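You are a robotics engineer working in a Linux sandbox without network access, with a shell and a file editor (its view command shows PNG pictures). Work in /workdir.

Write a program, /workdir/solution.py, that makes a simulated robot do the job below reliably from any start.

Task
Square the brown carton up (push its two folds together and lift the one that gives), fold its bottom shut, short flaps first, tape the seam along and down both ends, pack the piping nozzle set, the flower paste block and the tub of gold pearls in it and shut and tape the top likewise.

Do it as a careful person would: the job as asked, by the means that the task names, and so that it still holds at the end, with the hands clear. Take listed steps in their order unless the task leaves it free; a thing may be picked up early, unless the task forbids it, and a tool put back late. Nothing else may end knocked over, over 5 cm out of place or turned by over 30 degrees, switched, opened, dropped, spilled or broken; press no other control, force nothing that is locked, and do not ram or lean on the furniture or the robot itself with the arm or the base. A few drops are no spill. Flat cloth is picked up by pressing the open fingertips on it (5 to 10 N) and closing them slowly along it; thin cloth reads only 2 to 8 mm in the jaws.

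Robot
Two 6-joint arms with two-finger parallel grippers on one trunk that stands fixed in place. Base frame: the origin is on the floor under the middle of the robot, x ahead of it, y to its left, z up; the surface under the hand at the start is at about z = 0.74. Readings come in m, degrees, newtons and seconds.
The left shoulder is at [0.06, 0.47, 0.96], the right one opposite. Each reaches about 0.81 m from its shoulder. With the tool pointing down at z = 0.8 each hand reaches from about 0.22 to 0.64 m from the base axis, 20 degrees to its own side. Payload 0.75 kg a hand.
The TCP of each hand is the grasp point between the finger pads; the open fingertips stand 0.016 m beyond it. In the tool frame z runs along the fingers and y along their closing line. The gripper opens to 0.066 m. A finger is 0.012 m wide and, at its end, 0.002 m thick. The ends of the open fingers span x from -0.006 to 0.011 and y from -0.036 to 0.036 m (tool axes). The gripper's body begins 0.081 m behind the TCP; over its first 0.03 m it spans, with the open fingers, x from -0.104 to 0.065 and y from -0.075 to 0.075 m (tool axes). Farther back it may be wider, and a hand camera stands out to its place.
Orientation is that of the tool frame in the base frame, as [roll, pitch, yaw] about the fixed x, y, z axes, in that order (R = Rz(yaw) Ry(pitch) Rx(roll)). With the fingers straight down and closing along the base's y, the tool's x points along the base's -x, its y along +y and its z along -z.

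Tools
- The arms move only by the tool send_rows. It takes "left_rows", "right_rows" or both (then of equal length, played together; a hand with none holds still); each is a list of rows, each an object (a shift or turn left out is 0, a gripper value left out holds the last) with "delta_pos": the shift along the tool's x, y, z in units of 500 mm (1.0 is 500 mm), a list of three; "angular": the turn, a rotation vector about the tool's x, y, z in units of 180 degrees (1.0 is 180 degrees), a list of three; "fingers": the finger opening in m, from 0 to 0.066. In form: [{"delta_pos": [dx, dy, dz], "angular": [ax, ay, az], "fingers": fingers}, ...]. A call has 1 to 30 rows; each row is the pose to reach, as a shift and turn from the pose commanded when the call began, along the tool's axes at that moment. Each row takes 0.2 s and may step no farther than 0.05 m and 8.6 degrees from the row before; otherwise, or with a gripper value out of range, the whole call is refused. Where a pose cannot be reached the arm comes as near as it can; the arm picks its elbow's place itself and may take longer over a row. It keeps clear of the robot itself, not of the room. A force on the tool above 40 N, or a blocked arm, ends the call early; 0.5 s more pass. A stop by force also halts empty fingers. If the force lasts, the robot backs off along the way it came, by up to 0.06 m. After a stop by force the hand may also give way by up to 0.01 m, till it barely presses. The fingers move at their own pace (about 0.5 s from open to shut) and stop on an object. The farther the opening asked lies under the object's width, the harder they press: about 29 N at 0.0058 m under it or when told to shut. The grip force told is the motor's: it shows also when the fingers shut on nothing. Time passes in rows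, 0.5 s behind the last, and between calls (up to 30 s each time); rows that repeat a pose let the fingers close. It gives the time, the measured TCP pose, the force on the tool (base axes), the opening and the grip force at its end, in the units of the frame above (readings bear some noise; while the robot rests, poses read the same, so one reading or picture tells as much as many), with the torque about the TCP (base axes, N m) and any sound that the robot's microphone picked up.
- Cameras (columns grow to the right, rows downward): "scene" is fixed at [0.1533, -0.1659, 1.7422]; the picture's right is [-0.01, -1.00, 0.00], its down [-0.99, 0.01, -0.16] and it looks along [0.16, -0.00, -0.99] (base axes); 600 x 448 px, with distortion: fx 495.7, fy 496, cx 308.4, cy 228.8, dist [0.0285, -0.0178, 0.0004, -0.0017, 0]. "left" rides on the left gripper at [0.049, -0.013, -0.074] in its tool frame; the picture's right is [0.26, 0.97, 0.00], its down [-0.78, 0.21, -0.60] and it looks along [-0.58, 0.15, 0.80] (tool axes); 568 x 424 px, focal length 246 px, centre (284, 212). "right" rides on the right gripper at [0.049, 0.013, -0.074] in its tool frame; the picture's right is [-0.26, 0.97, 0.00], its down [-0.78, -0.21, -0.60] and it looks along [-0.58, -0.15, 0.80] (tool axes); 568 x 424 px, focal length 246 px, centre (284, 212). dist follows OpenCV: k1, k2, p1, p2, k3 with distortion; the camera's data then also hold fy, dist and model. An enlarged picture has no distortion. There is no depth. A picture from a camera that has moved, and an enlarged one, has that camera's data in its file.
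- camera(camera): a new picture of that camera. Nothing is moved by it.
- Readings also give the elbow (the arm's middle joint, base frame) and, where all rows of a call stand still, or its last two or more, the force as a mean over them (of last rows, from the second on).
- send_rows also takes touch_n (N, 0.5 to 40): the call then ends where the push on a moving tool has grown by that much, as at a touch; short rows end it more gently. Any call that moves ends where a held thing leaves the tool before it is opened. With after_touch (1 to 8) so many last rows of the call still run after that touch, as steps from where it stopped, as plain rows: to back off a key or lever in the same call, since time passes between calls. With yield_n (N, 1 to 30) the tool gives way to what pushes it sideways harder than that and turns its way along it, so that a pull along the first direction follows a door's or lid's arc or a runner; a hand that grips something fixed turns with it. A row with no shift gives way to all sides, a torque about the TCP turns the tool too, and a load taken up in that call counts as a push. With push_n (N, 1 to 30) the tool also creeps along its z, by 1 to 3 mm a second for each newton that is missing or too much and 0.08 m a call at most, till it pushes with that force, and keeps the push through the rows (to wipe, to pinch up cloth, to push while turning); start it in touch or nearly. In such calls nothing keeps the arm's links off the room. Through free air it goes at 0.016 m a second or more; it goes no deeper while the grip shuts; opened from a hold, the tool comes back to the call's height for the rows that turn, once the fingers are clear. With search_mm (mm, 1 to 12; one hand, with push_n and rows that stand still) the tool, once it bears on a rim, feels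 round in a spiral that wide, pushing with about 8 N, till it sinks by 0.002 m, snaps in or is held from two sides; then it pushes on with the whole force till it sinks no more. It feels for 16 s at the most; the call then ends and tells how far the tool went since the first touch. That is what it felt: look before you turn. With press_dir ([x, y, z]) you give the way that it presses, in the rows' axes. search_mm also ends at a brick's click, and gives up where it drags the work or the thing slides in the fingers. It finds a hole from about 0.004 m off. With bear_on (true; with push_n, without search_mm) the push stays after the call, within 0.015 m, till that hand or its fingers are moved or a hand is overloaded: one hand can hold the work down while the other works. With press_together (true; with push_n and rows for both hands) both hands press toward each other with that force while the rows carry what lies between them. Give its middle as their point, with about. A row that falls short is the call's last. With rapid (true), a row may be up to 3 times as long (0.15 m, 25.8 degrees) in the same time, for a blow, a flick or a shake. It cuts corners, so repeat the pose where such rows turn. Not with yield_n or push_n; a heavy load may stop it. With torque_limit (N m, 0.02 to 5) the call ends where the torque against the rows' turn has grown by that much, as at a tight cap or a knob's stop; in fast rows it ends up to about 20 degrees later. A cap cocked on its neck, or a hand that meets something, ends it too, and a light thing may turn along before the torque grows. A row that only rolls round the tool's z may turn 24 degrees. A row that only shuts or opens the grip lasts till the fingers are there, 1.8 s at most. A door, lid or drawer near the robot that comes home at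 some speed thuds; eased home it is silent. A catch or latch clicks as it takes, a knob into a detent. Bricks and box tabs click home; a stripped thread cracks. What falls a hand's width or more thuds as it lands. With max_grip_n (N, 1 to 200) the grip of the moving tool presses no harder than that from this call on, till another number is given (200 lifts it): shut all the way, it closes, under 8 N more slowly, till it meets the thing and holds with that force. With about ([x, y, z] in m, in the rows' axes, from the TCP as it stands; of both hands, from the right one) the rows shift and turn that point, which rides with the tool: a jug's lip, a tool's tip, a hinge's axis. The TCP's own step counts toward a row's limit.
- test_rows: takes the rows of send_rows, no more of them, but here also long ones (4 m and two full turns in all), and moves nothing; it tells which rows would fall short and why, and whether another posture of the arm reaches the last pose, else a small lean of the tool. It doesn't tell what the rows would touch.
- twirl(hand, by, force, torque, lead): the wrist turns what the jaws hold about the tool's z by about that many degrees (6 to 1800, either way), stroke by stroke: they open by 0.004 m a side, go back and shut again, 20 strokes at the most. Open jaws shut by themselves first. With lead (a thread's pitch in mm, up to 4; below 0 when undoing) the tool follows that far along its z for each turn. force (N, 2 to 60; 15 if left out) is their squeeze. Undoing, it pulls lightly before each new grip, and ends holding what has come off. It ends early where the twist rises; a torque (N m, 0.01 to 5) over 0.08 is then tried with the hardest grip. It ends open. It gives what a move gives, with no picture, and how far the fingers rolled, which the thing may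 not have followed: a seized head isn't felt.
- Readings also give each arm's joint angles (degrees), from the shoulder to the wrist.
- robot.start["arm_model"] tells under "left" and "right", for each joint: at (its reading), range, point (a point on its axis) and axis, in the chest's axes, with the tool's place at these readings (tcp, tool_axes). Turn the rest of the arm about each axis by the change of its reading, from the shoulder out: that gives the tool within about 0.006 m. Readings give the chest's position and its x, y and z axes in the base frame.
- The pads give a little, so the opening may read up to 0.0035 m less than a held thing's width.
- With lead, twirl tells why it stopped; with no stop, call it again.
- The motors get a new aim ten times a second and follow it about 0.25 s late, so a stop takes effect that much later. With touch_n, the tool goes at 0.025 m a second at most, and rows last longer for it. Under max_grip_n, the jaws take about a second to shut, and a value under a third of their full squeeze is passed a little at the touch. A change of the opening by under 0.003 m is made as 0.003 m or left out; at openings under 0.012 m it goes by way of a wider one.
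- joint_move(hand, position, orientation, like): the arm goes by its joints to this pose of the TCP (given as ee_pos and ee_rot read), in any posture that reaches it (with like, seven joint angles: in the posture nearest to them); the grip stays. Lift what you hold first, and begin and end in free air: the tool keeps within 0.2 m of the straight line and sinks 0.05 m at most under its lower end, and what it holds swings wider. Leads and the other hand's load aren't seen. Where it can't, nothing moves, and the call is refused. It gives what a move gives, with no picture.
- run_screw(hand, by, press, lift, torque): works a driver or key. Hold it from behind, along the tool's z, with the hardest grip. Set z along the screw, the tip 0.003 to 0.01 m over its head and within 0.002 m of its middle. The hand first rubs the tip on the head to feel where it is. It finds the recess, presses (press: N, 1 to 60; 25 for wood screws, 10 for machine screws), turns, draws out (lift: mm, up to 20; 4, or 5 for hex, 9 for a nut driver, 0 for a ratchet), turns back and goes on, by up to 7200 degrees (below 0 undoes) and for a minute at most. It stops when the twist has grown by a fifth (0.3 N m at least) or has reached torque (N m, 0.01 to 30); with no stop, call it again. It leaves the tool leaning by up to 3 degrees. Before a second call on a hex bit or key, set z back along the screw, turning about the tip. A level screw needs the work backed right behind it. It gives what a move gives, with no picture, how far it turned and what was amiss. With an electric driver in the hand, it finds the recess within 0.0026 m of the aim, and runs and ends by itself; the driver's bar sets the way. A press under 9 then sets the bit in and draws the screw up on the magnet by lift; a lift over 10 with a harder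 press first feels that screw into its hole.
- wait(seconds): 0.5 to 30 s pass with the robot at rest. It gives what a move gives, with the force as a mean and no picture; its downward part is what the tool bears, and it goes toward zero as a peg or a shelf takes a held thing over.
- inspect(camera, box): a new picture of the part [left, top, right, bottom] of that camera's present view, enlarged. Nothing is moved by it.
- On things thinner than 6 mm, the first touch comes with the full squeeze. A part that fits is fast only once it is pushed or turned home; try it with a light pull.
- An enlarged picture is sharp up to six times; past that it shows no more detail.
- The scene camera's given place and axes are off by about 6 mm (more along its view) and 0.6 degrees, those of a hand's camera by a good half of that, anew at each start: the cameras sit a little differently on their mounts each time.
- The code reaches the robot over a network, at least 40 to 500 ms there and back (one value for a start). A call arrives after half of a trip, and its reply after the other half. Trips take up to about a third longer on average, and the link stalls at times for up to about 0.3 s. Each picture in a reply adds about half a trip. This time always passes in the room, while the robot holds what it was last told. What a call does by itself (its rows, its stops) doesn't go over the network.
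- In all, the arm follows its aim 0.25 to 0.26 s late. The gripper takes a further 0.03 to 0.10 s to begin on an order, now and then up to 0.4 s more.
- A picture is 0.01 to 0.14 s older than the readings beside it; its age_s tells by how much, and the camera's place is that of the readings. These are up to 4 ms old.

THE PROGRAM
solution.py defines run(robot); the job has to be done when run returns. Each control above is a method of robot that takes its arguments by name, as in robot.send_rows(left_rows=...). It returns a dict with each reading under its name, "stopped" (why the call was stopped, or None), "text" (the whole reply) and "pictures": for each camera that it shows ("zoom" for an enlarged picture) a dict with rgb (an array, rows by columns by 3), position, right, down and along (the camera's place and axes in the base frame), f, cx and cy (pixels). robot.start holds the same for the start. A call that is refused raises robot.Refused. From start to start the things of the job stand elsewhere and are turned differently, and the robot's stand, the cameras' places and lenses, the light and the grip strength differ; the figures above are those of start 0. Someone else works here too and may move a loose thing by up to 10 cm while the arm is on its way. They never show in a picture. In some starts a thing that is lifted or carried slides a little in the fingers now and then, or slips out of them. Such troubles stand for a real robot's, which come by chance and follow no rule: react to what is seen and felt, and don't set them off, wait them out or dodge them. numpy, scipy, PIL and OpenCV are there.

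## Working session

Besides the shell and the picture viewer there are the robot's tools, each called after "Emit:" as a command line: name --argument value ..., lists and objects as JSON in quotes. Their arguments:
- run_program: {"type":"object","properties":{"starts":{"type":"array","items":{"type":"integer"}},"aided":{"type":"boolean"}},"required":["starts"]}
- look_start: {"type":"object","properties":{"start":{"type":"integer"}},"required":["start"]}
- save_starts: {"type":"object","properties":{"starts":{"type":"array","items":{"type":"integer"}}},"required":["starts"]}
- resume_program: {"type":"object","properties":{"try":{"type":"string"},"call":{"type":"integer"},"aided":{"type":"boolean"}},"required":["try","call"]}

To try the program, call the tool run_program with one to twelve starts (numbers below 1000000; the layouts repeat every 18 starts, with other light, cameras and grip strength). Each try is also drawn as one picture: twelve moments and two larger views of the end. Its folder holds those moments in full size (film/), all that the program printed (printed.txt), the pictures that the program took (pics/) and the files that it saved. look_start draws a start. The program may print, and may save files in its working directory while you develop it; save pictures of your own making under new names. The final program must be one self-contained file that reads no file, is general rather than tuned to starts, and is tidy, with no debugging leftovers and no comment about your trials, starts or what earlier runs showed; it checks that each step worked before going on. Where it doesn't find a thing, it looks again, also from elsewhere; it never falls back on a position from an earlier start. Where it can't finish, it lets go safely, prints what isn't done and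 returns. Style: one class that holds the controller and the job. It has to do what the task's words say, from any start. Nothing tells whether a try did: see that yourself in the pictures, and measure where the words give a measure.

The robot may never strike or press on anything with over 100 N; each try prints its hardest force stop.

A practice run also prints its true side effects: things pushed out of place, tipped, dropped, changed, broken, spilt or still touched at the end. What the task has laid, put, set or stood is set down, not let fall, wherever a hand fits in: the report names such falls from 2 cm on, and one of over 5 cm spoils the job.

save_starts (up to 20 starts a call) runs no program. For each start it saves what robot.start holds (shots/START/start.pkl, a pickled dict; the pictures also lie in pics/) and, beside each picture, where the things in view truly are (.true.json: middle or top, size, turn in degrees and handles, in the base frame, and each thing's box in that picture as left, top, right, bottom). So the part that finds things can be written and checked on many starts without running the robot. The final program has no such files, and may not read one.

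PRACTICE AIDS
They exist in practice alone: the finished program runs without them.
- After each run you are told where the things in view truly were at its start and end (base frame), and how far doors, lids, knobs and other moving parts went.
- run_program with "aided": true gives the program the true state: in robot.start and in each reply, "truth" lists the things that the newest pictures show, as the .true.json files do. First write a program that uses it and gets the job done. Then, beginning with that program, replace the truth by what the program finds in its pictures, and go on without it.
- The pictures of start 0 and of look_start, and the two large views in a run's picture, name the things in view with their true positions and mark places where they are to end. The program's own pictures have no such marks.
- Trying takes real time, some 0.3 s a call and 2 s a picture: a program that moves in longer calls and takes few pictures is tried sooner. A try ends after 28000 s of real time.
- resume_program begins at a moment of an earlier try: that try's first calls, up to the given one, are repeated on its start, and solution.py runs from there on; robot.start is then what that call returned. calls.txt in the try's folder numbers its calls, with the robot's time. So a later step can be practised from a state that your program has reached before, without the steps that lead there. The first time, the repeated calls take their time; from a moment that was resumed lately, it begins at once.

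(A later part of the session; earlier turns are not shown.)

Emit:
resume_program --try "047_start10" --call 71 --aided true

```text
start 10: the program ran to its end; ended at 156 s after 11 calls; force stops 1, the hardest at 40 N; side effects: kit carton is still touched; kit carton right is still touched; kit carton back is still touched; picture: runs/048_start10/film.png
truly, at the start (base frame, m): brown carton middle [0.352, -0.018, 0.742], turned -100.0 degrees; piping nozzle set middle [0.284, 0.248, 0.76], turned 39.0 degrees; brown carton inside top [0.308, -0.01, 0.818], turned -100.0 degrees; flower paste block middle [0.398, 0.242, 0.757], turned -127.0 degrees; tub of gold pearls middle [0.494, 0.216, 0.772], turned -70.0 degrees; brown carton left wall middle [0.357, 0.012, 0.748], turned to 2.0 degrees (shut 90.0, open 0.0); brown carton left bottom flap middle [0.274, 0.027, 0.748], turned to 0.0 degrees (shut 90.0, open 0.0); brown carton left top flap middle [0.441, -0.004, 0.748], turned to 0.0 degrees (shut 90.0, open 0.0); brown carton front bottom flap middle [0.264, -0.001, 0.742], turned to 0.0 degrees (shut 90.0, open 0.0); brown carton front top flap middle [0.439, -0.034, 0.742], turned to 0.0 degrees (shut 90.0, open 0.0); brown carton back wall middle [0.324, -0.165, 0.751], turned to 178.0 degrees (shut 90.0, open 0.0); brown carton back bottom flap middle [0.237, -0.149, 0.751], turned to 0.0 degrees (shut 90.0, open 0.0); brown carton back top flap middle [0.412, -0.181, 0.751], turned to 0.0 degrees (shut 90.0, open 0.0); carton leaflet middle [0.708, -0.068, 0.873], turned -92.0 degrees; red tape gun middle [0.389, -0.362, 0.769], turned 20.0 degrees
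truly, at the end (base frame, m): brown carton middle [0.345, 0.032, 0.746], turned -90.0 degrees; piping nozzle set middle [0.438, 0.342, 0.76], turned 91.0 degrees; brown carton inside top [0.3, 0.035, 0.823], turned -90.0 degrees; flower paste block middle [0.518, 0.343, 0.757], turned -89.0 degrees; tub of gold pearls middle [0.505, 0.251, 0.772], turned -70.0 degrees; brown carton back wall middle [0.344, -0.104, 0.814], turned to 157.1 degrees (shut 90.0, open 0.0); brown carton left wall middle [0.345, 0.07, 0.778], turned to 22.9 degrees (shut 90.0, open 0.0); brown carton right bottom flap middle [0.259, -0.141, 0.783], turned to 0.1 degrees (shut 90.0, open 0.0); brown carton left top flap middle [0.43, 0.069, 0.778], turned to 0.0 degrees (shut 90.0, open 0.0); brown carton left bottom flap middle [0.26, 0.07, 0.778], turned to 0.0 degrees (shut 90.0, open 0.0); brown carton back top flap middle [0.433, -0.104, 0.814], turned to -0.0 degrees (shut 90.0, open 0.0); brown carton back bottom flap middle [0.256, -0.103, 0.814], turned to 0.0 degrees (shut 90.0, open 0.0); brown carton front top flap middle [0.434, 0.031, 0.747], turned to 0.5 degrees (shut 90.0, open 0.0); brown carton front bottom flap middle [0.256, 0.032, 0.746], turned to 0.4 degrees (shut 90.0, open 0.0); red tape gun middle [0.389, -0.362, 0.769], turned 20.0 degrees; carton leaflet middle [0.708, -0.068, 0.873], turned -92.0 degrees
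truly, parts that move: brown carton left wall turns from 90 (shut) to 0 (open) degrees: 2 at the start, 2 to 22.9 on the way, 22.9 at the end; brown carton left bottom flap turns from 90 (shut) to 0 (open) degrees: 0 at the start, 0 to 0 on the way, 0 at the end; brown carton left top flap turns from 90 (shut) to 0 (open) degrees: 0 at the start, 0 to 0 on the way, 0 at the end; brown carton front bottom flap turns from 90 (shut) to 0 (open) degrees: 0 at the start, 0 to 0.4 on the way, 0.4 at the end; brown carton front top flap turns from 90 (shut) to 0 (open) degrees: 0 at the start, 0 to 0.5 on the way, 0.5 at the end; brown carton back wall turns from 90 (shut) to 0 (open) degrees: 178 at the start, 157.1 to 178 on the way, 157.1 at the end; brown carton back bottom flap turns from 90 (shut) to 0 (open) degrees: 0 at the start, 0 to 0 on the way, 0 at the end; brown carton back top flap turns from 90 (shut) to 0 (open) degrees: 0 at the start, 0 to 0 on the way, -0 at the end
79 touch Le[ 1  1 -3]o0 Re[0 0 1]o66
81 6N sh 2.0 t 0 c [344  31 743] d 0 Le[ 2 -2 -2] Re[0 5 0]
  STOP 82 row 16 (left hand): the force on the tool passed its limit 
FAIL Setback('stopped in row 16 (left hand): the force on the tool passed its limit at 40 N (the readings are from after the stop)') ['run:912', 'square:815', 'go_through:606', 'go:602']
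```

```bash
cd /workdir && wc -l src/* tools/* x/* exp/* && cat src/a_geom.py src/b_things.py
```

```text
   192 src/a_geom.py
    52 src/b_things.py
   170 src/b_vision.py
    45 src/b_w_calib.py
   210 src/c_ctrl.py
    35 src/d_survey.py
    38 src/e_items.py
    88 src/f_square.py
    32 tools/base0.py
    20 tools/body.py
    26 tools/calchk.py
   100 tools/dev.py
    77 tools/dev2.py
    40 tools/dry.py
    67 tools/dry2.py
     7 tools/env.py
    32 tools/env2.py
    29 tools/kin.py
     4 tools/last.sh
     9 tools/lg.py
    10 tools/lg2.py
     7 tools/mk.py
    17 tools/mk2.py
    11 tools/mont.py
     8 tools/st.py
    24 tools/vis.py
    35 x/cal1.py
    55 x/cal1b.py
    37 x/f1.py
    20 x/g1.py
     3 x/g2.py
   135 exp/box.py
    21 exp/e1.py
    36 exp/e10.py
    50 exp/e11.py
    55 exp/e12.py
    65 exp/e13.py
    71 exp/e14.py
    74 exp/e15.py
    74 exp/e16.py
    82 exp/e17.py
    84 exp/e18.py
    79 exp/e19.py
    28 exp/e2.py
   103 exp/e20.py
    97 exp/e21.py
    97 exp/e22.py
   109 exp/e23.py
   111 exp/e24.py
   108 exp/e25.py
   128 exp/e26.py
   162 exp/e27.py
   160 exp/e28.py
   161 exp/e29.py
    25 exp/e3.py
   160 exp/e30.py
   176 exp/e31.py
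   159 exp/e32.py
   179 exp/e33.py
   185 exp/e34.py
   184 exp/e35.py
    28 exp/e4.py
    26 exp/e5.py
    28 exp/e6.py
    24 exp/e7.py
    31 exp/e8.py
    24 exp/e9.py
    14 exp/gun.py
  4833 total
"""Square up a flat carton, tape its bottom, pack three things into it and tape its top."""
from collections import namedtuple
from itertools import product

import cv2
import numpy as np
from scipy.optimize import least_squares
from scipy.spatial.transform import Rotation

X, Y, Z = np.eye(3)
ZERO = np.zeros(3)
HANDS = ("left", "right")
SIDE = {"left": 1, "right": -1}
TABLE = 0.74


# ---------------------------------------------------------------- geometry

def vec(*values):
    return np.array(values, float)


def unit(a):
    return np.asarray(a, float) / np.linalg.norm(a)


def level(a):
    """The horizontal part of a vector."""
    return a * vec(1, 1, 0)


def sind(degrees):
    return np.sin(np.radians(degrees))


def cosd(degrees):
    return np.cos(np.radians(degrees))


def tand(degrees):
    return np.tan(np.radians(degrees))


def heading(degrees):
    return vec(cosd(degrees), sind(degrees), 0)


def bearing(a):
    return np.degrees(np.arctan2(a[1], a[0]))


def wrap(degrees, period=360):
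    return (degrees + period / 2) % period - period / 2


def spin(axis, degrees):
    return Rotation.from_rotvec(np.radians(degrees) * unit(axis)).as_matrix()


def turn_between(a, b):
    """Rotation vector, in the axes of a, that turns orientation a into b."""
    return Rotation.from_matrix(a.T @ b).as_rotvec()


def axes(z, x):
    """The orientation with this z axis and its x axis as near to x as can be."""
    z = unit(z)
    x = unit(x - z * (x @ z))
    return np.column_stack([x, np.cross(z, x), z])


# ---------------------------------------------------------------- the arms

UPPER_ARM, ELBOW_OFFSET, FOREARM, HAND = 0.30594, np.radians(11.31), 0.3, 0.1997
STIFFNESS = vec(70, 265, 227, 40, 37, 8)                # N m / rad
FRICTION = np.radians([0.1, 0.65, 0.4, 0.25, 0.2, 0.2])  # how far a joint trails its command
SAG = np.radians([0, 0.8, 0.25, 0, 0, 0])               # how far it hangs beyond it
TIP = vec(0.0025, 0, 0.016)                             # the fingertips, in tool axes
OPEN = 0.066

# A wanted state of a hand: TCP, orientation, opening, the force it exerts and where (tool axes).
Goal = namedtuple("Goal", "p R fingers force at", defaults=(None, ZERO, TIP))


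def tip_goal(point, R, fingers=None, force=ZERO, at=TIP):
    """The goal that puts a point of the hand, the middle of the fingertips unless told, at this place."""
    return Goal(point - R @ at, R, fingers, force, at)


def leaning(towards, degrees, x):
    """Fingers down, the wrist leaning this way; the tool's x axis (the camera's side) as near to x as can be."""
    return axes(-Z * cosd(degrees) - unit(towards) * sind(degrees), x)


def shifted(goal, by):
    return goal._replace(p=goal.p + by)


def about_y(a):
    return np.array([[np.cos(a), 0, np.sin(a)], [0, 1, 0], [-np.sin(a), 0, np.cos(a)]])


def about_z(a):
    return np.array([[np.cos(a), -np.sin(a), 0], [np.sin(a), np.cos(a), 0], [0, 0, 1]])


def shoulder(hand):
    return vec(0.06, 0.47 * SIDE[hand], 0.96)


def forward(hand, q):
    """TCP, orientation, and a point on and the axis of each joint."""
    m, base = -SIDE[hand], shoulder(hand)
    waist = about_z(m * q[0])
    elbow = base + waist @ about_y(q[1] + ELBOW_OFFSET)[:, 2] * UPPER_ARM
    fore = waist @ about_y(q[1] + q[2])
    wrist = elbow + fore[:, 2] * FOREARM
    rolled = fore @ about_z(m * q[3])
    bent = rolled @ about_y(q[4])
    R = bent @ about_z(m * q[5])
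    points = np.array([base, base, elbow, wrist, wrist, wrist])
    joint_axes = np.array([m * Z, waist[:, 1], waist[:, 1], m * fore[:, 2], rolled[:, 1], m * bent[:, 2]])
    return wrist + R[:, 2] * HAND, R, points, joint_axes


def jacobian(hand, q):
    p, _, points, joint_axes = forward(hand, q)
    return np.vstack([np.cross(joint_axes, p - points).T, joint_axes.T])


def stretch(hand, p, R):
    """Distance from shoulder to wrist at this pose."""
    return np.linalg.norm(p - R[:, 2] * HAND - shoulder(hand))


def inverse(hand, p, R, near=None):
    """Joint angles for a pose: those nearest to `near`, else those with the wrist bent down."""
    m, w = -SIDE[hand], p - R[:, 2] * HAND - shoulder(hand)
    d = min(np.linalg.norm(w), UPPER_ARM + FOREARM - 0.002)
    waist, slope = m * np.arctan2(w[1], w[0]), np.arctan2(np.hypot(w[0], w[1]), w[2])
    upper = slope - np.arccos((UPPER_ARM ** 2 + d * d - FOREARM ** 2) / (2 * UPPER_ARM * d)) - ELBOW_OFFSET
    fore = slope + np.arccos((FOREARM ** 2 + d * d - UPPER_ARM ** 2) / (2 * FOREARM * d))
    M = (about_z(m * waist) @ about_y(fore)).T @ R
    both = [vec(waist, upper, fore - upper, m * np.arctan2(s * M[1, 2], s * M[0, 2]),
                s * np.arccos(np.clip(M[2, 2], -1, 1)), m * np.arctan2(s * M[2, 1], -s * M[2, 0])) for s in (1, -1)]
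    if near is None:
        return both[0]
    for q in both:
        q[[3, 5]] += 2 * np.pi * np.round((near - q)[[3, 5]] / (2 * np.pi))
    return min(both, key=lambda q: np.abs(q - near).sum())



# Points on the gripper's rail, housing, camera and open fingers, in tool axes.
BODY = np.array([(x, y, -0.079) for x in (-0.025, 0.025) for y in np.linspace(-0.075, 0.075, 7)]
                + [(x, m * y, z) for m in (-1, 1) for x, y, z in (
                    (-0.065, 0.022, -0.09), (-0.104, 0.022, -0.09), (-0.121, 0.022, -0.12), (0.065, 0.026, -0.062),
                    (-0.03, 0.06, -0.045), (0.02, 0.06, -0.045), (0, 0.047, -0.02), (0, 0.036, 0.016))])
BASE_EDGE = vec(0.174, 0.86)                            # x and z of the upper front edge of the robot's base


def base_gap(goal):
    """How far the gripper is from the robot's base."""
    return np.linalg.norm(np.maximum((goal.p + BODY @ goal.R.T)[:, ::2] - BASE_EDGE, 0), axis=1).min()


def workable(hand, goal, gap=0.015, reach=0.55):
    """Whether the arm gets to this pose in a good posture and clear of the base."""
    q = np.degrees(inverse(hand, goal.p, goal.R))
    return stretch(hand, goal.p, goal.R) < reach and base_gap(goal) > gap and 14 < q[4] < 120 and max(abs(q[[3, 5]])) < 163


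def outward(hand, point):
    """The horizontal direction from the shoulder to a point."""
    return unit(level(point - shoulder(hand)))


def looking_at(hand, point, azimuth, tilt, roll, distance=0.27):
    """A pose from which the hand's camera sees the point; the angles are taken from the arm's own direction."""
    m = SIDE[hand]
    way = spin(Z, m * azimuth) @ outward(hand, point)
    R = leaning(-way, tilt, -way) @ spin(Z, m * roll)
    p = point - R @ (distance * vec(-0.58, 0.15 * m, 0.8) + vec(0.049, -0.013 * m, -0.074))
    p[2] = max(p[2], point[2] + 0.175)
    while stretch(hand, p, R) > 0.53:
        p = p - 0.01 * outward(hand, p - R[:, 2] * HAND)
    while base_gap(Goal(p, R)) < 0.045:
        p = p + 0.005 * (X + Z)
    return Goal(p, R)


REST = {"left": Goal(vec(0.27, 0.50, 1.08), axes(-Z, -X)), "right": Goal(vec(0.22, -0.62, 1.12), axes(-Z, vec(-1, 0.8, 0)))}

# ---------------------------------------------------------------- the things

HALF_LENGTH, HALF_WIDTH, CARD = 0.105, 0.075, 0.0035    # the carton, inside
SHORT_HINGE, LONG_HINGE, FLAP = 0.047, 0.051, 0.075     # hinges above its middle, length of the flaps
SLOT = 0.002                                            # a flap is shorter than its wall at each side
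ON_FLAPS, ON_BOTTOM = TABLE + 0.126, TABLE + 0.0545     # height of its middle


class Carton(namedtuple("Carton", "centre u")):
    """A standing carton; u runs along its seam towards the left, v across it away from the robot."""

    @property
    def v(self):
        return np.cross(self.u, Z)

    def at(self, along, across, up):
        return self.centre + along * self.u + across * self.v + up * Z


def carton_blocks(shear=90.0, bottom=(0, 0, 0, 0), top=(0, 0, 0, 0)):
    """Walls and flaps (front, left, back, right; flaps in degrees from open) in the carton's own axes:
    x along the front wall to the left, y from it to the back wall, z from bottom to top."""
    slant = vec(-cosd(shear), sind(shear), 0)
    corner, blocks = -HALF_LENGTH * X - HALF_WIDTH * slant, []
    for i, (way, length, hinge) in enumerate([(X, 2 * HALF_LENGTH, LONG_HINGE), (slant, 2 * HALF_WIDTH, SHORT_HINGE),
                                              (-X, 2 * HALF_LENGTH, LONG_HINGE), (-slant, 2 * HALF_WIDTH, SHORT_HINGE)]):
        out = np.cross(way, Z)
        blocks.append(block(corner - hinge * Z, length * way, 2 * hinge * Z, CARD * out))
        for end, angle in ((-Z, bottom[i]), (Z, top[i])):
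            blocks.append(block(corner + hinge * end + SLOT * way, (length - 2 * SLOT) * way,
                                FLAP * (end * cosd(angle) - out * sind(angle)), CARD * (out * cosd(angle) + end * sind(angle))))
        corner = corner + length * way
    return blocks


def lying_shape(x):
    """The carton on its front wall; x: that wall's middle (x, y), the bearing of its length, the shear."""
    u = heading(x[2])
    R = np.column_stack([u, Z, np.cross(u, Z)])
    middle = vec(x[0], x[1], TABLE + CARD) + R @ vec(-cosd(x[3]), sind(x[3]), 0) * HALF_WIDTH
    return [b @ R.T + middle for b in carton_blocks(x[3])]


def flat_shape(x):
    return lying_shape(np.r_[x[:3], 2.0])



NOZZLES, PASTE, TUB = "piping nozzle set", "flower paste block", "tub of gold pearls"
ITEMS = {NOZZLES: (0.09, 0.052, 0.04, 1.0), PASTE: (0.085, 0.05, 0.034, 2.0), TUB: (0.048, 0.048, 0.064, 0.8)}  # size, weight
Item = namedtuple("Item", "centre along")
```

```bash
cd /workdir && cat src/c_ctrl.py src/d_survey.py src/e_items.py src/f_square.py
```

```text
class Setback(Exception):
    """A step did not come out as it should."""


class CartonJob:
    def __init__(self, robot):
        self.robot = robot
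        self.now = robot.start
        self.errors = {"scene": np.zeros(6), "left": np.zeros(12), "right": np.zeros(12)}
        self.scene = view_of(robot.start["pictures"]["scene"]) if "scene" in robot.start.get("pictures", {}) else None
        self.sent = {h: self.read_pose(h) for h in HANDS}   # the pose last commanded
        self.want = {h: Goal(*self.pose(h)) for h in HANDS}  # the state last aimed at
        self.model = {h: self.joints(h) for h in HANDS}     # its joint angles
        self.drag = {h: np.zeros(6) for h in HANDS}         # which way each joint last moved
        self.trim = {h: np.zeros(6) for h in HANDS}
        self.load = {h: (0.0, ZERO) for h in HANDS}         # weight carried and its centre (tool axes)
        self.slack = set()                                  # hands whose push a stop has undone

    # ------------------------------------------------------------ controller

    def call(self, name, **arguments):
        reply = getattr(self.robot, name)(**arguments)
        if "left_ee_pos" in reply:
            self.now = reply
        return reply

    def read_pose(self, hand):
        return vec(*self.now[hand + "_ee_pos"]), Rotation.from_euler("xyz", self.now[hand + "_ee_rot"], degrees=True).as_matrix()

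    def read_joints(self, hand):
        return np.radians(np.delete(self.now[hand + "_joint angles"], 2))

    def joints(self, hand):
        return self.read_joints(hand) + self.errors[hand][:6]

    def pose(self, hand):
        return forward(hand, self.joints(hand))[:2]

    def tip(self, hand):
        """Where the point of the hand is that its goal refers to."""
        p, R = self.pose(hand)
        return p + R @ self.want[hand].at

    def opening(self, hand):
        return self.now[hand + "_opening"]

    def command(self, hand, goal, q, drag):
        """The pose to ask for so that the soft arm comes to rest at the goal and exerts its force."""
        weight, centre = self.load[hand]
        wrench = np.r_[goal.force + weight * Z, np.cross(goal.R @ goal.at, goal.force) + np.cross(goal.R @ centre, weight * Z)]
        give = jacobian(hand, q).T @ wrench / STIFFNESS
        return forward(hand, q + give + FRICTION * drag - SAG + self.trim[hand] - self.errors[hand][:6])[:2]

    def plan(self, paths, step, turn, by_joints):
        """Cuts the hands' paths into rows of equal number: (leg, {hand: (goal, joints)})."""
        here = {h: (self.want[h], self.model[h]) for h in paths}
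        rows = []
        for leg in range(max(map(len, paths.values()))):
            ends = {h: path[min(leg, len(path) - 1)] for h, path in paths.items()}
            ways, count = {}, 1
            for h, end in ends.items():
                start, q = here[h]
                ways[h] = (start, q, turn_between(start.R, end.R), inverse(h, end.p, end.R))
                count = max(count, np.linalg.norm(end.p - start.p) / step, np.degrees(np.linalg.norm(ways[h][2])) / turn,
                            np.linalg.norm(end.force - start.force) / 2.5,
                            np.degrees(np.abs(ways[h][3] - q).max()) / turn if by_joints else 0)
            count = int(np.ceil(count - 1e-6))
            for k in np.arange(1, count + 1) / count:
                for h, end in ends.items():
                    start, q0, rotation, q1 = ways[h]
                    if by_joints:
                        q = q0 + (q1 - q0) * k
                        p, R = forward(h, q)[:2]
                    else:
                        p, R = start.p + (end.p - start.p) * k, start.R @ Rotation.from_rotvec(rotation * k).as_matrix()
                        q = inverse(h, p, R, here[h][1])
                    here[h] = (end._replace(p=p, R=R, force=start.force + (end.force - start.force) * k), q)
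                rows.append((leg, dict(here)))
        return rows

    def play(self, rows, options):
        """Sends planned rows. Returns the leg on which the robot stopped and why, or None."""
        hands, last, queue = list(rows[0][1]), dict(self.sent), []
        for leg, row in rows:
            aims = {}
            for h, (goal, q) in row.items():
                self.drag[h] = np.clip(self.drag[h] + (q - self.model[h]) / 0.004, -1, 1)
                self.want[h], self.model[h] = goal, q
                aims[h] = self.command(h, goal, q, self.drag[h])
            turns = {h: turn_between(last[h][1], aims[h][1]) for h in hands}
            parts = int(max(max(np.linalg.norm(aims[h][0] - last[h][0]) / 0.0495,
                                np.degrees(np.linalg.norm(turns[h])) / 8.5) for h in hands)) + 1
            for k in np.arange(1, parts + 1) / parts:
                queue.append((leg, {h: (last[h][0] + (aims[h][0] - last[h][0]) * k,
                                        last[h][1] @ Rotation.from_rotvec(turns[h] * k).as_matrix(),
                                        row[h][0].fingers) for h in hands}))
            last.update(aims)
        self.slack -= set(hands)
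        for first in range(0, len(queue), 30):
            batch, arguments = queue[first:first + 30], dict(options)
            for h in hands:
                p0, R0 = self.sent[h]
                arguments[h + "_rows"] = [
                    {"delta_pos": (R0.T @ (p - p0) / 0.5).tolist(), "angular": (turn_between(R0, R) / np.pi).tolist(),
                     **({} if fingers is None else {"fingers": float(fingers)})} for p, R, fingers in (r[h] for _, r in batch)]
                self.sent[h] = batch[-1][1][h][:2]
            why = self.call("send_rows", **arguments)["stopped"]
            if why:
                leg = min(batch, key=lambda r: sum(np.linalg.norm(r[1][h][0] - self.read_pose(h)[0]) for h in hands))[0]
                self.take_stop(hands)
                return leg, why
        return None

    def take_stop(self, moving):
        """After a stop the robot holds both hands where they are."""
        for h in HANDS:
            self.sent[h] = self.read_pose(h)
            if h in moving:
                self.want[h], self.model[h] = Goal(*self.pose(h), at=self.want[h].at), self.joints(h)
            else:
                self.slack.add(h)

    def move(self, left=None, right=None, step=0.03, turn=7.5, rest=0, by_joints=False, **options):
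        """Leads one or both hands through goals. Returns why it was stopped, or None."""
        paths = {h: [g] if isinstance(g, Goal) else list(g) for h, g in zip(HANDS, (left, right)) if g is not None}
        for _ in range(4):
            paths.update({h: [self.want[h]._replace(fingers=None)] for h in self.slack if h not in paths})
            rows = self.plan(paths, step, turn, by_joints)
            stop = self.play(rows + rows[-1:] * rest, options)
            if stop is None:
                return None
            leg, why = stop
            if "left the tool" not in why or any(self.load[h][0] for h in paths):
                break
            paths = {h: path[min(leg, len(path) - 1):] for h, path in paths.items()}
        return why

    def go(self, left=None, right=None, **how):
        """A move that must not be stopped."""
        why = self.move(left, right, **how)
        if why:
            raise Setback(why.split(";")[0])

    def go_through(self, stations, **how):
        """Leads the hands through stations, each a goal by hand."""
        self.go(**{h: [s[h] for s in stations] for h in stations[0]}, **how)

    def note(self, *what):
        pass

    def grip(self, hand, fingers, **options):
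        self.move(**{hand: self.want[hand]._replace(fingers=fingers)}, rest=3, **options)
        return self.opening(hand)

    def settle(self, *hands, within=0.002):
        """Takes out what is left of the error of hands that stand in free air."""
        off = [h for h in hands if np.linalg.norm(self.pose(h)[0] - self.want[h].p) > within]
        for h in off:
            self.trim[h] = np.clip(self.trim[h] + self.model[h] - self.joints(h), -0.02, 0.02)
            self.model[h] = self.joints(h)
        if off:
            self.move(**{h: self.want[h] for h in off}, rest=1)

    def wake(self):
        """Takes both hands out of the view, and ties the commanded poses to known ones."""
        for h, (p, R, *_) in REST.items():
            q = inverse(h, p, R)
            self.call("joint_move", hand=h, position=p.tolist(), like=np.insert(np.degrees(q), 2, 0).tolist(),
                      orientation=Rotation.from_matrix(R).as_euler("xyz", degrees=True).tolist())
            self.sent[h], self.want[h], self.model[h] = (p, R), REST[h], q

    def rest(self, *hands):
        self.go(**{h: REST[h] for h in hands}, by_joints=True)

    def back_off(self, *hands):
        """Opens the hands and takes them straight up and away."""
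        for h in hands:
            self.load[h] = (0.0, ZERO)
        self.move(**{h: Goal(*self.pose(h), OPEN) for h in hands}, rest=3)
        self.move(**{h: Goal(self.want[h].p + max(0.0, 1.0 - self.want[h].p[2]) * Z, self.want[h].R) for h in hands}, step=0.02)
        self.move(**{h: REST[h] for h in hands}, by_joints=True)

    def attempt(self, step, *arguments, tries=3, hands=HANDS):
        """Does a step, and begins it anew if it goes wrong."""
        for left_over in reversed(range(tries)):
            try:
                return step(*arguments)
            except Setback as setback:
                print(f"{step.__name__}: {setback}")
                if not left_over:
                    raise
                self.back_off(*hands)

    def snap(self, camera):
        """A new picture, with the camera where the robot believes it to be."""
        return view_of(self.call("camera", camera=camera)["pictures"][camera])

    def snap_close(self, point, radius):
        """An enlarged picture of the scene round a point."""
        height, width = self.scene.rgb.shape[:2]
        half = np.minimum(self.scene.f[0] * radius / np.linalg.norm(point - self.scene.p) * vec(4 / 3, 1), vec(width, height) / 2 - 1)
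        middle = np.clip(project(self.scene, point), half, vec(width, height) - 1 - half)
        box = np.round(np.r_[middle - half, middle + half]).astype(int).tolist()
        return view_of(self.call("inspect", camera="scene", box=box)["pictures"]["zoom"])

    def look(self, camera="scene", point=None, radius=0.2):
        """A new picture, with the camera where it truly is."""
        view = self.snap(camera) if point is None else self.snap_close(point, radius)
        return true_view(view, camera, None if camera == "scene" else self.read_joints(camera), self.errors[camera])

    # ------------------------------------------------------------ survey

    def find_flat(self, corrected=True):
        """The flat carton as (x, y, bearing) of its front wall, and the picture that shows it best."""
        middle, turn = best_rectangle(self.look() if corrected else self.snap("scene"), TABLE + 0.01, 0.36, 0.25, range(15, 150, 3))
        middle = middle + TABLE * Z
        view = self.look("scene", middle, 0.23) if corrected else self.snap_close(middle, 0.23)
        flat, _, share = fit_outline(view, flat_shape, np.r_[(middle + 0.075 * heading(turn))[:2], turn], vec(0.02, 0.02, 5), (25, 8, 3))
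        if share < 0.3:
            raise Setback("the flat carton is not seen")
        return flat, view

    def calibrate(self):
        """Learns the offsets of joints and cameras by looking at the flat carton from several sides."""
        flat, view = self.find_flat(corrected=False)
        middle, shots = vec(*flat[:2], TABLE + 0.005) - 0.075 * heading(flat[2]), [(view, "scene", None)]
        for h in HANDS:
            for angles in SURVEY:
                self.go(**{h: looking_at(h, middle, *angles)}, by_joints=True, rest=1)
                self.trim[h] = self.trim[h] + 0.4 * (self.model[h] - self.joints(h))
                shots.append((self.snap(h), h, self.read_joints(h)))
            self.rest(h)
        again = fit_outline(self.snap_close(middle, 0.23), flat_shape, flat, vec(0.02, 0.02, 5), (8, 3))
        if again[2] < 0.3 or (np.abs(again[0] - flat) > (0.002, 0.002, 0.7)).any():
            raise Setback("the carton was moved during the survey")
        errors, flat, shares = solve_errors(shots, flat)
        self.shares = shares
        if min(np.sum(np.array(shares[k:k + 4]) > 0.2) for k in (1, 5)) < 3:
            raise Setback("the survey's pictures do not agree")
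        for h in HANDS:
            self.model[h] = self.model[h] + errors[h][:6] - self.errors[h][:6]
            self.want[h] = Goal(*forward(h, self.model[h])[:2])
        self.errors = errors
        return flat

    # ------------------------------------------------------------ the three things

    def grasp_at(self, point, along, lean, tilt=0):
        return Goal(point, axes(-Z, along) @ spin(Y, lean) @ spin(X, tilt), OPEN)

    def park(self, name, place):
        """Sets a thing aside, its length along y."""
        item = self.find_item(name)
        height = TABLE + ITEMS[name][2] - 0.002
        ways = [heading(a) for a in range(0, 360, 30)] if item.along is None else [item.along, -item.along]
        options = []
        for along, lean, tilt, raised in product(ways, (0, 12, -12, 25, -25, 35, -35, 43, -43), (0, 7, -7, 12, -12), (0, 0.005)):
            hold = self.grasp_at(level(item.centre) + (height + raised) * Z, along, lean, tilt)
            for way in (ways if item.along is None else (Y, -Y)):
                down = self.grasp_at(vec(*place, height + raised), way, lean)._replace(fingers=None)
                if workable("left", hold, 0.008) and workable("left", down):
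                    roll = inverse("left", *hold[:2])[5], inverse("left", *down[:2])[5]
                    options.append((abs(lean) / 12 + abs(tilt) / 4 + raised / 0.004 + abs(roll[0] - roll[1]) / 2 + abs(roll[0]) / 4, hold, down))
        if not options:
            raise Setback(f"the {name} is out of reach")
        _, hold, down = min(options, key=lambda o: o[0])
        self.go(left=shifted(hold, 0.1 * Z), by_joints=True)
        self.go(left=shifted(hold, 0.035 * Z), rest=1)
        self.settle("left")
        self.note("above", "left")
        self.go(left=hold, step=0.012)
        self.note("at", "left")
        self.grip("left", 0)
        self.load["left"] = (ITEMS[name][3], ZERO)
        self.note("held", "left")
        self.go(left=shifted(hold._replace(fingers=None), 0.09 * Z), step=0.02)
        self.go(left=shifted(down, 0.09 * Z), by_joints=True, step=0.025)
        self.go(left=shifted(down, 0.02 * Z), step=0.02)
        self.go(left=shifted(down, -0.002 * Z), step=0.008)
        self.load["left"] = (0.0, ZERO)
        self.grip("left", OPEN)
        self.go(left=shifted(down, 0.1 * Z))

    # ------------------------------------------------------------ squaring up

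    def press_on_flat(self, hand, flat, spot, up=0.0, force=0.0):
        """Shut fingertips on a spot of the flat carton, leaning no more than the arm's reach asks."""
        u = heading(flat[2])
        point = vec(*flat[:2], TABLE + 0.008 + up) + spot[0] * u + spot[1] * np.cross(u, Z)
        way = outward(hand, point)
        tilt = np.degrees(np.arcsin(np.clip((np.linalg.norm(level(point - shoulder(hand))) - 0.5) / 0.22, 0, 0.67)))
        return tip_goal(point, leaning(-way, tilt, SIDE[hand] * np.cross(way, Z)), 0.0, -force * Z)

    def slide_flat(self, flat, target):
        """Draws the flat carton to the target under the fingertips; with one hand if the other cannot reach it."""
        spots = {}
        for h, along in (("left", 0.07), ("right", -0.18)):
            for across in (0, 0.045, -0.045, 0.09, -0.09):
                if h not in spots and all(workable(h, self.press_on_flat(h, x, (along, across)), reach=0.565) for x in (flat, target)):
                    spots[h] = along, across
        if len(spots) < 2:
            spots, target = {"right": (-0.075, 0.0)}, np.r_[flat[:2] + 0.08 * unit(target[:2] - flat[:2]), flat[2]]

        def presses(x, up, force):
            return {h: self.press_on_flat(h, x, spot, up, force) for h, spot in spots.items()}

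        start, end = (x[:2] - 0.075 * heading(x[2])[:2] for x in (flat, target))
        way = []
        for k in np.linspace(0, 1, 7)[1:]:
            turn = flat[2] + (target[2] - flat[2]) * k * k
            way.append(presses(np.r_[start + (end - start) * min(1, 1.5 * k) + 0.075 * heading(turn)[:2], turn], 0, 6))
        self.go(**presses(flat, 0.1, 0), by_joints=True)
        self.go(**presses(flat, 0.015, 0))
        self.go(**presses(flat, 0, 6), step=0.008)
        self.note("pressed", *spots)
        self.go_through(way, step=0.012, turn=4)
        self.note("slid", *spots)
        self.go_through([presses(target, 0.005, 0), presses(target, 0.1, 0)])

    def square(self, lying):
        """Pushes the two folds together, lifts the right one, and bends the tube on so that it springs back square."""
        u, shear = heading(lying[2]), lying[3]
        v, left_fold = np.cross(u, Z), vec(*lying[:2], TABLE) + HALF_LENGTH * u

        def stop(push, gap=0.004, up=0.0, down=6.0):
            return tip_goal(left_fold + gap * u + up * Z, leaning(u, 42, -v), 0.0, -push * u - down * Z, TIP + 0.002 * Y)

        def lifter(angle, force=ZERO, gap=0.0, up=0.0):
            fold = left_fold + 2 * HALF_WIDTH * (sind(angle) * Z - cosd(angle) * u) - 2 * HALF_LENGTH * u
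            below = np.interp(angle, (15, 70), (-0.002, 0.007))
            return tip_goal(fold - (CARD * sind(angle) + gap) * u + (up - below) * Z, leaning(-u, 13, -v), OPEN, force, TIP - OPEN / 2 * Y)

        def pushing(angle, push):
            diagonal = unit((HALF_LENGTH + HALF_WIDTH * cosd(angle)) * u - HALF_WIDTH * sind(angle) * Z)
            return {"left": stop(push), "right": lifter(angle, push * diagonal, up=floor)}

        self.go(stop(0, 0.008, 0.1, 0), lifter(shear, gap=0.012, up=0.1), by_joints=True)
        self.go(stop(0, 0.008, 0.012, 0), lifter(shear, gap=0.012, up=0.005), step=0.02)
        floor = 0.0
        if shear < 8:
            self.go(stop(0, 0.008), lifter(0, -4 * Z, 0.012, -0.002), step=0.006, rest=1)
            floor = self.tip("right")[2] - TABLE
        else:
            self.go(stop(0, 0.008), step=0.006)
        left_fold = left_fold + ((self.tip("left") - left_fold) @ u - 0.004) * u
        self.go(right=lifter(shear, gap=0.012, up=floor), step=0.004)
        self.settle("right", within=0.0015)
        self.go(right=lifter(shear, gap=-0.006, up=floor), step=0.004)
        self.note("touch", *HANDS)
        if shear < 8:
            self.go(**pushing(shear, 6), step=0.005)
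            span = np.linalg.norm(self.tip("left") - self.tip("right"))
            self.show("6N", span)
            for push in (14, 20, 24):
                self.go_through([pushing(10, 8), pushing(10, push), pushing(14, push), pushing(20, 9), pushing(35, 7)], step=0.008)
                self.show(push, span)
                if span - np.linalg.norm(self.tip("left") - self.tip("right")) > 0.009:
                    break
            else:
                self.go(**pushing(shear, 5), step=0.01)
                self.go(stop(0, 0.02, 0.005, 0), lifter(shear, gap=0.015))
                raise Setback("the fold did not give")
        self.go_through([pushing(angle, 4) for angle in np.linspace(max(45, shear + 8), 102, 7)], step=0.014)
        self.show("102", 0)
        self.go(right=lifter(104, u - 4 * Z), left=stop(0, down=0), step=0.01)
        self.go(left=[stop(0, 0.03, 0.03, 0), stop(0, 0.12, 0.16, 0)], step=0.02)
        self.show("free", 0)
        self.go(right=[lifter(angle, 0.5 * u - 4 * Z) for angle in (112, 120, 128)] + [lifter(136, -6 * Z)], step=0.012, rest=3)
        self.show("136", 0)
        self.go(right=[lifter(angle, gap=up / 2, up=up) for angle, up in ((125, 0.004), (110, 0.008), (95, 0.015), (85, 0.04), (85, 0.08))], step=0.015)
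```

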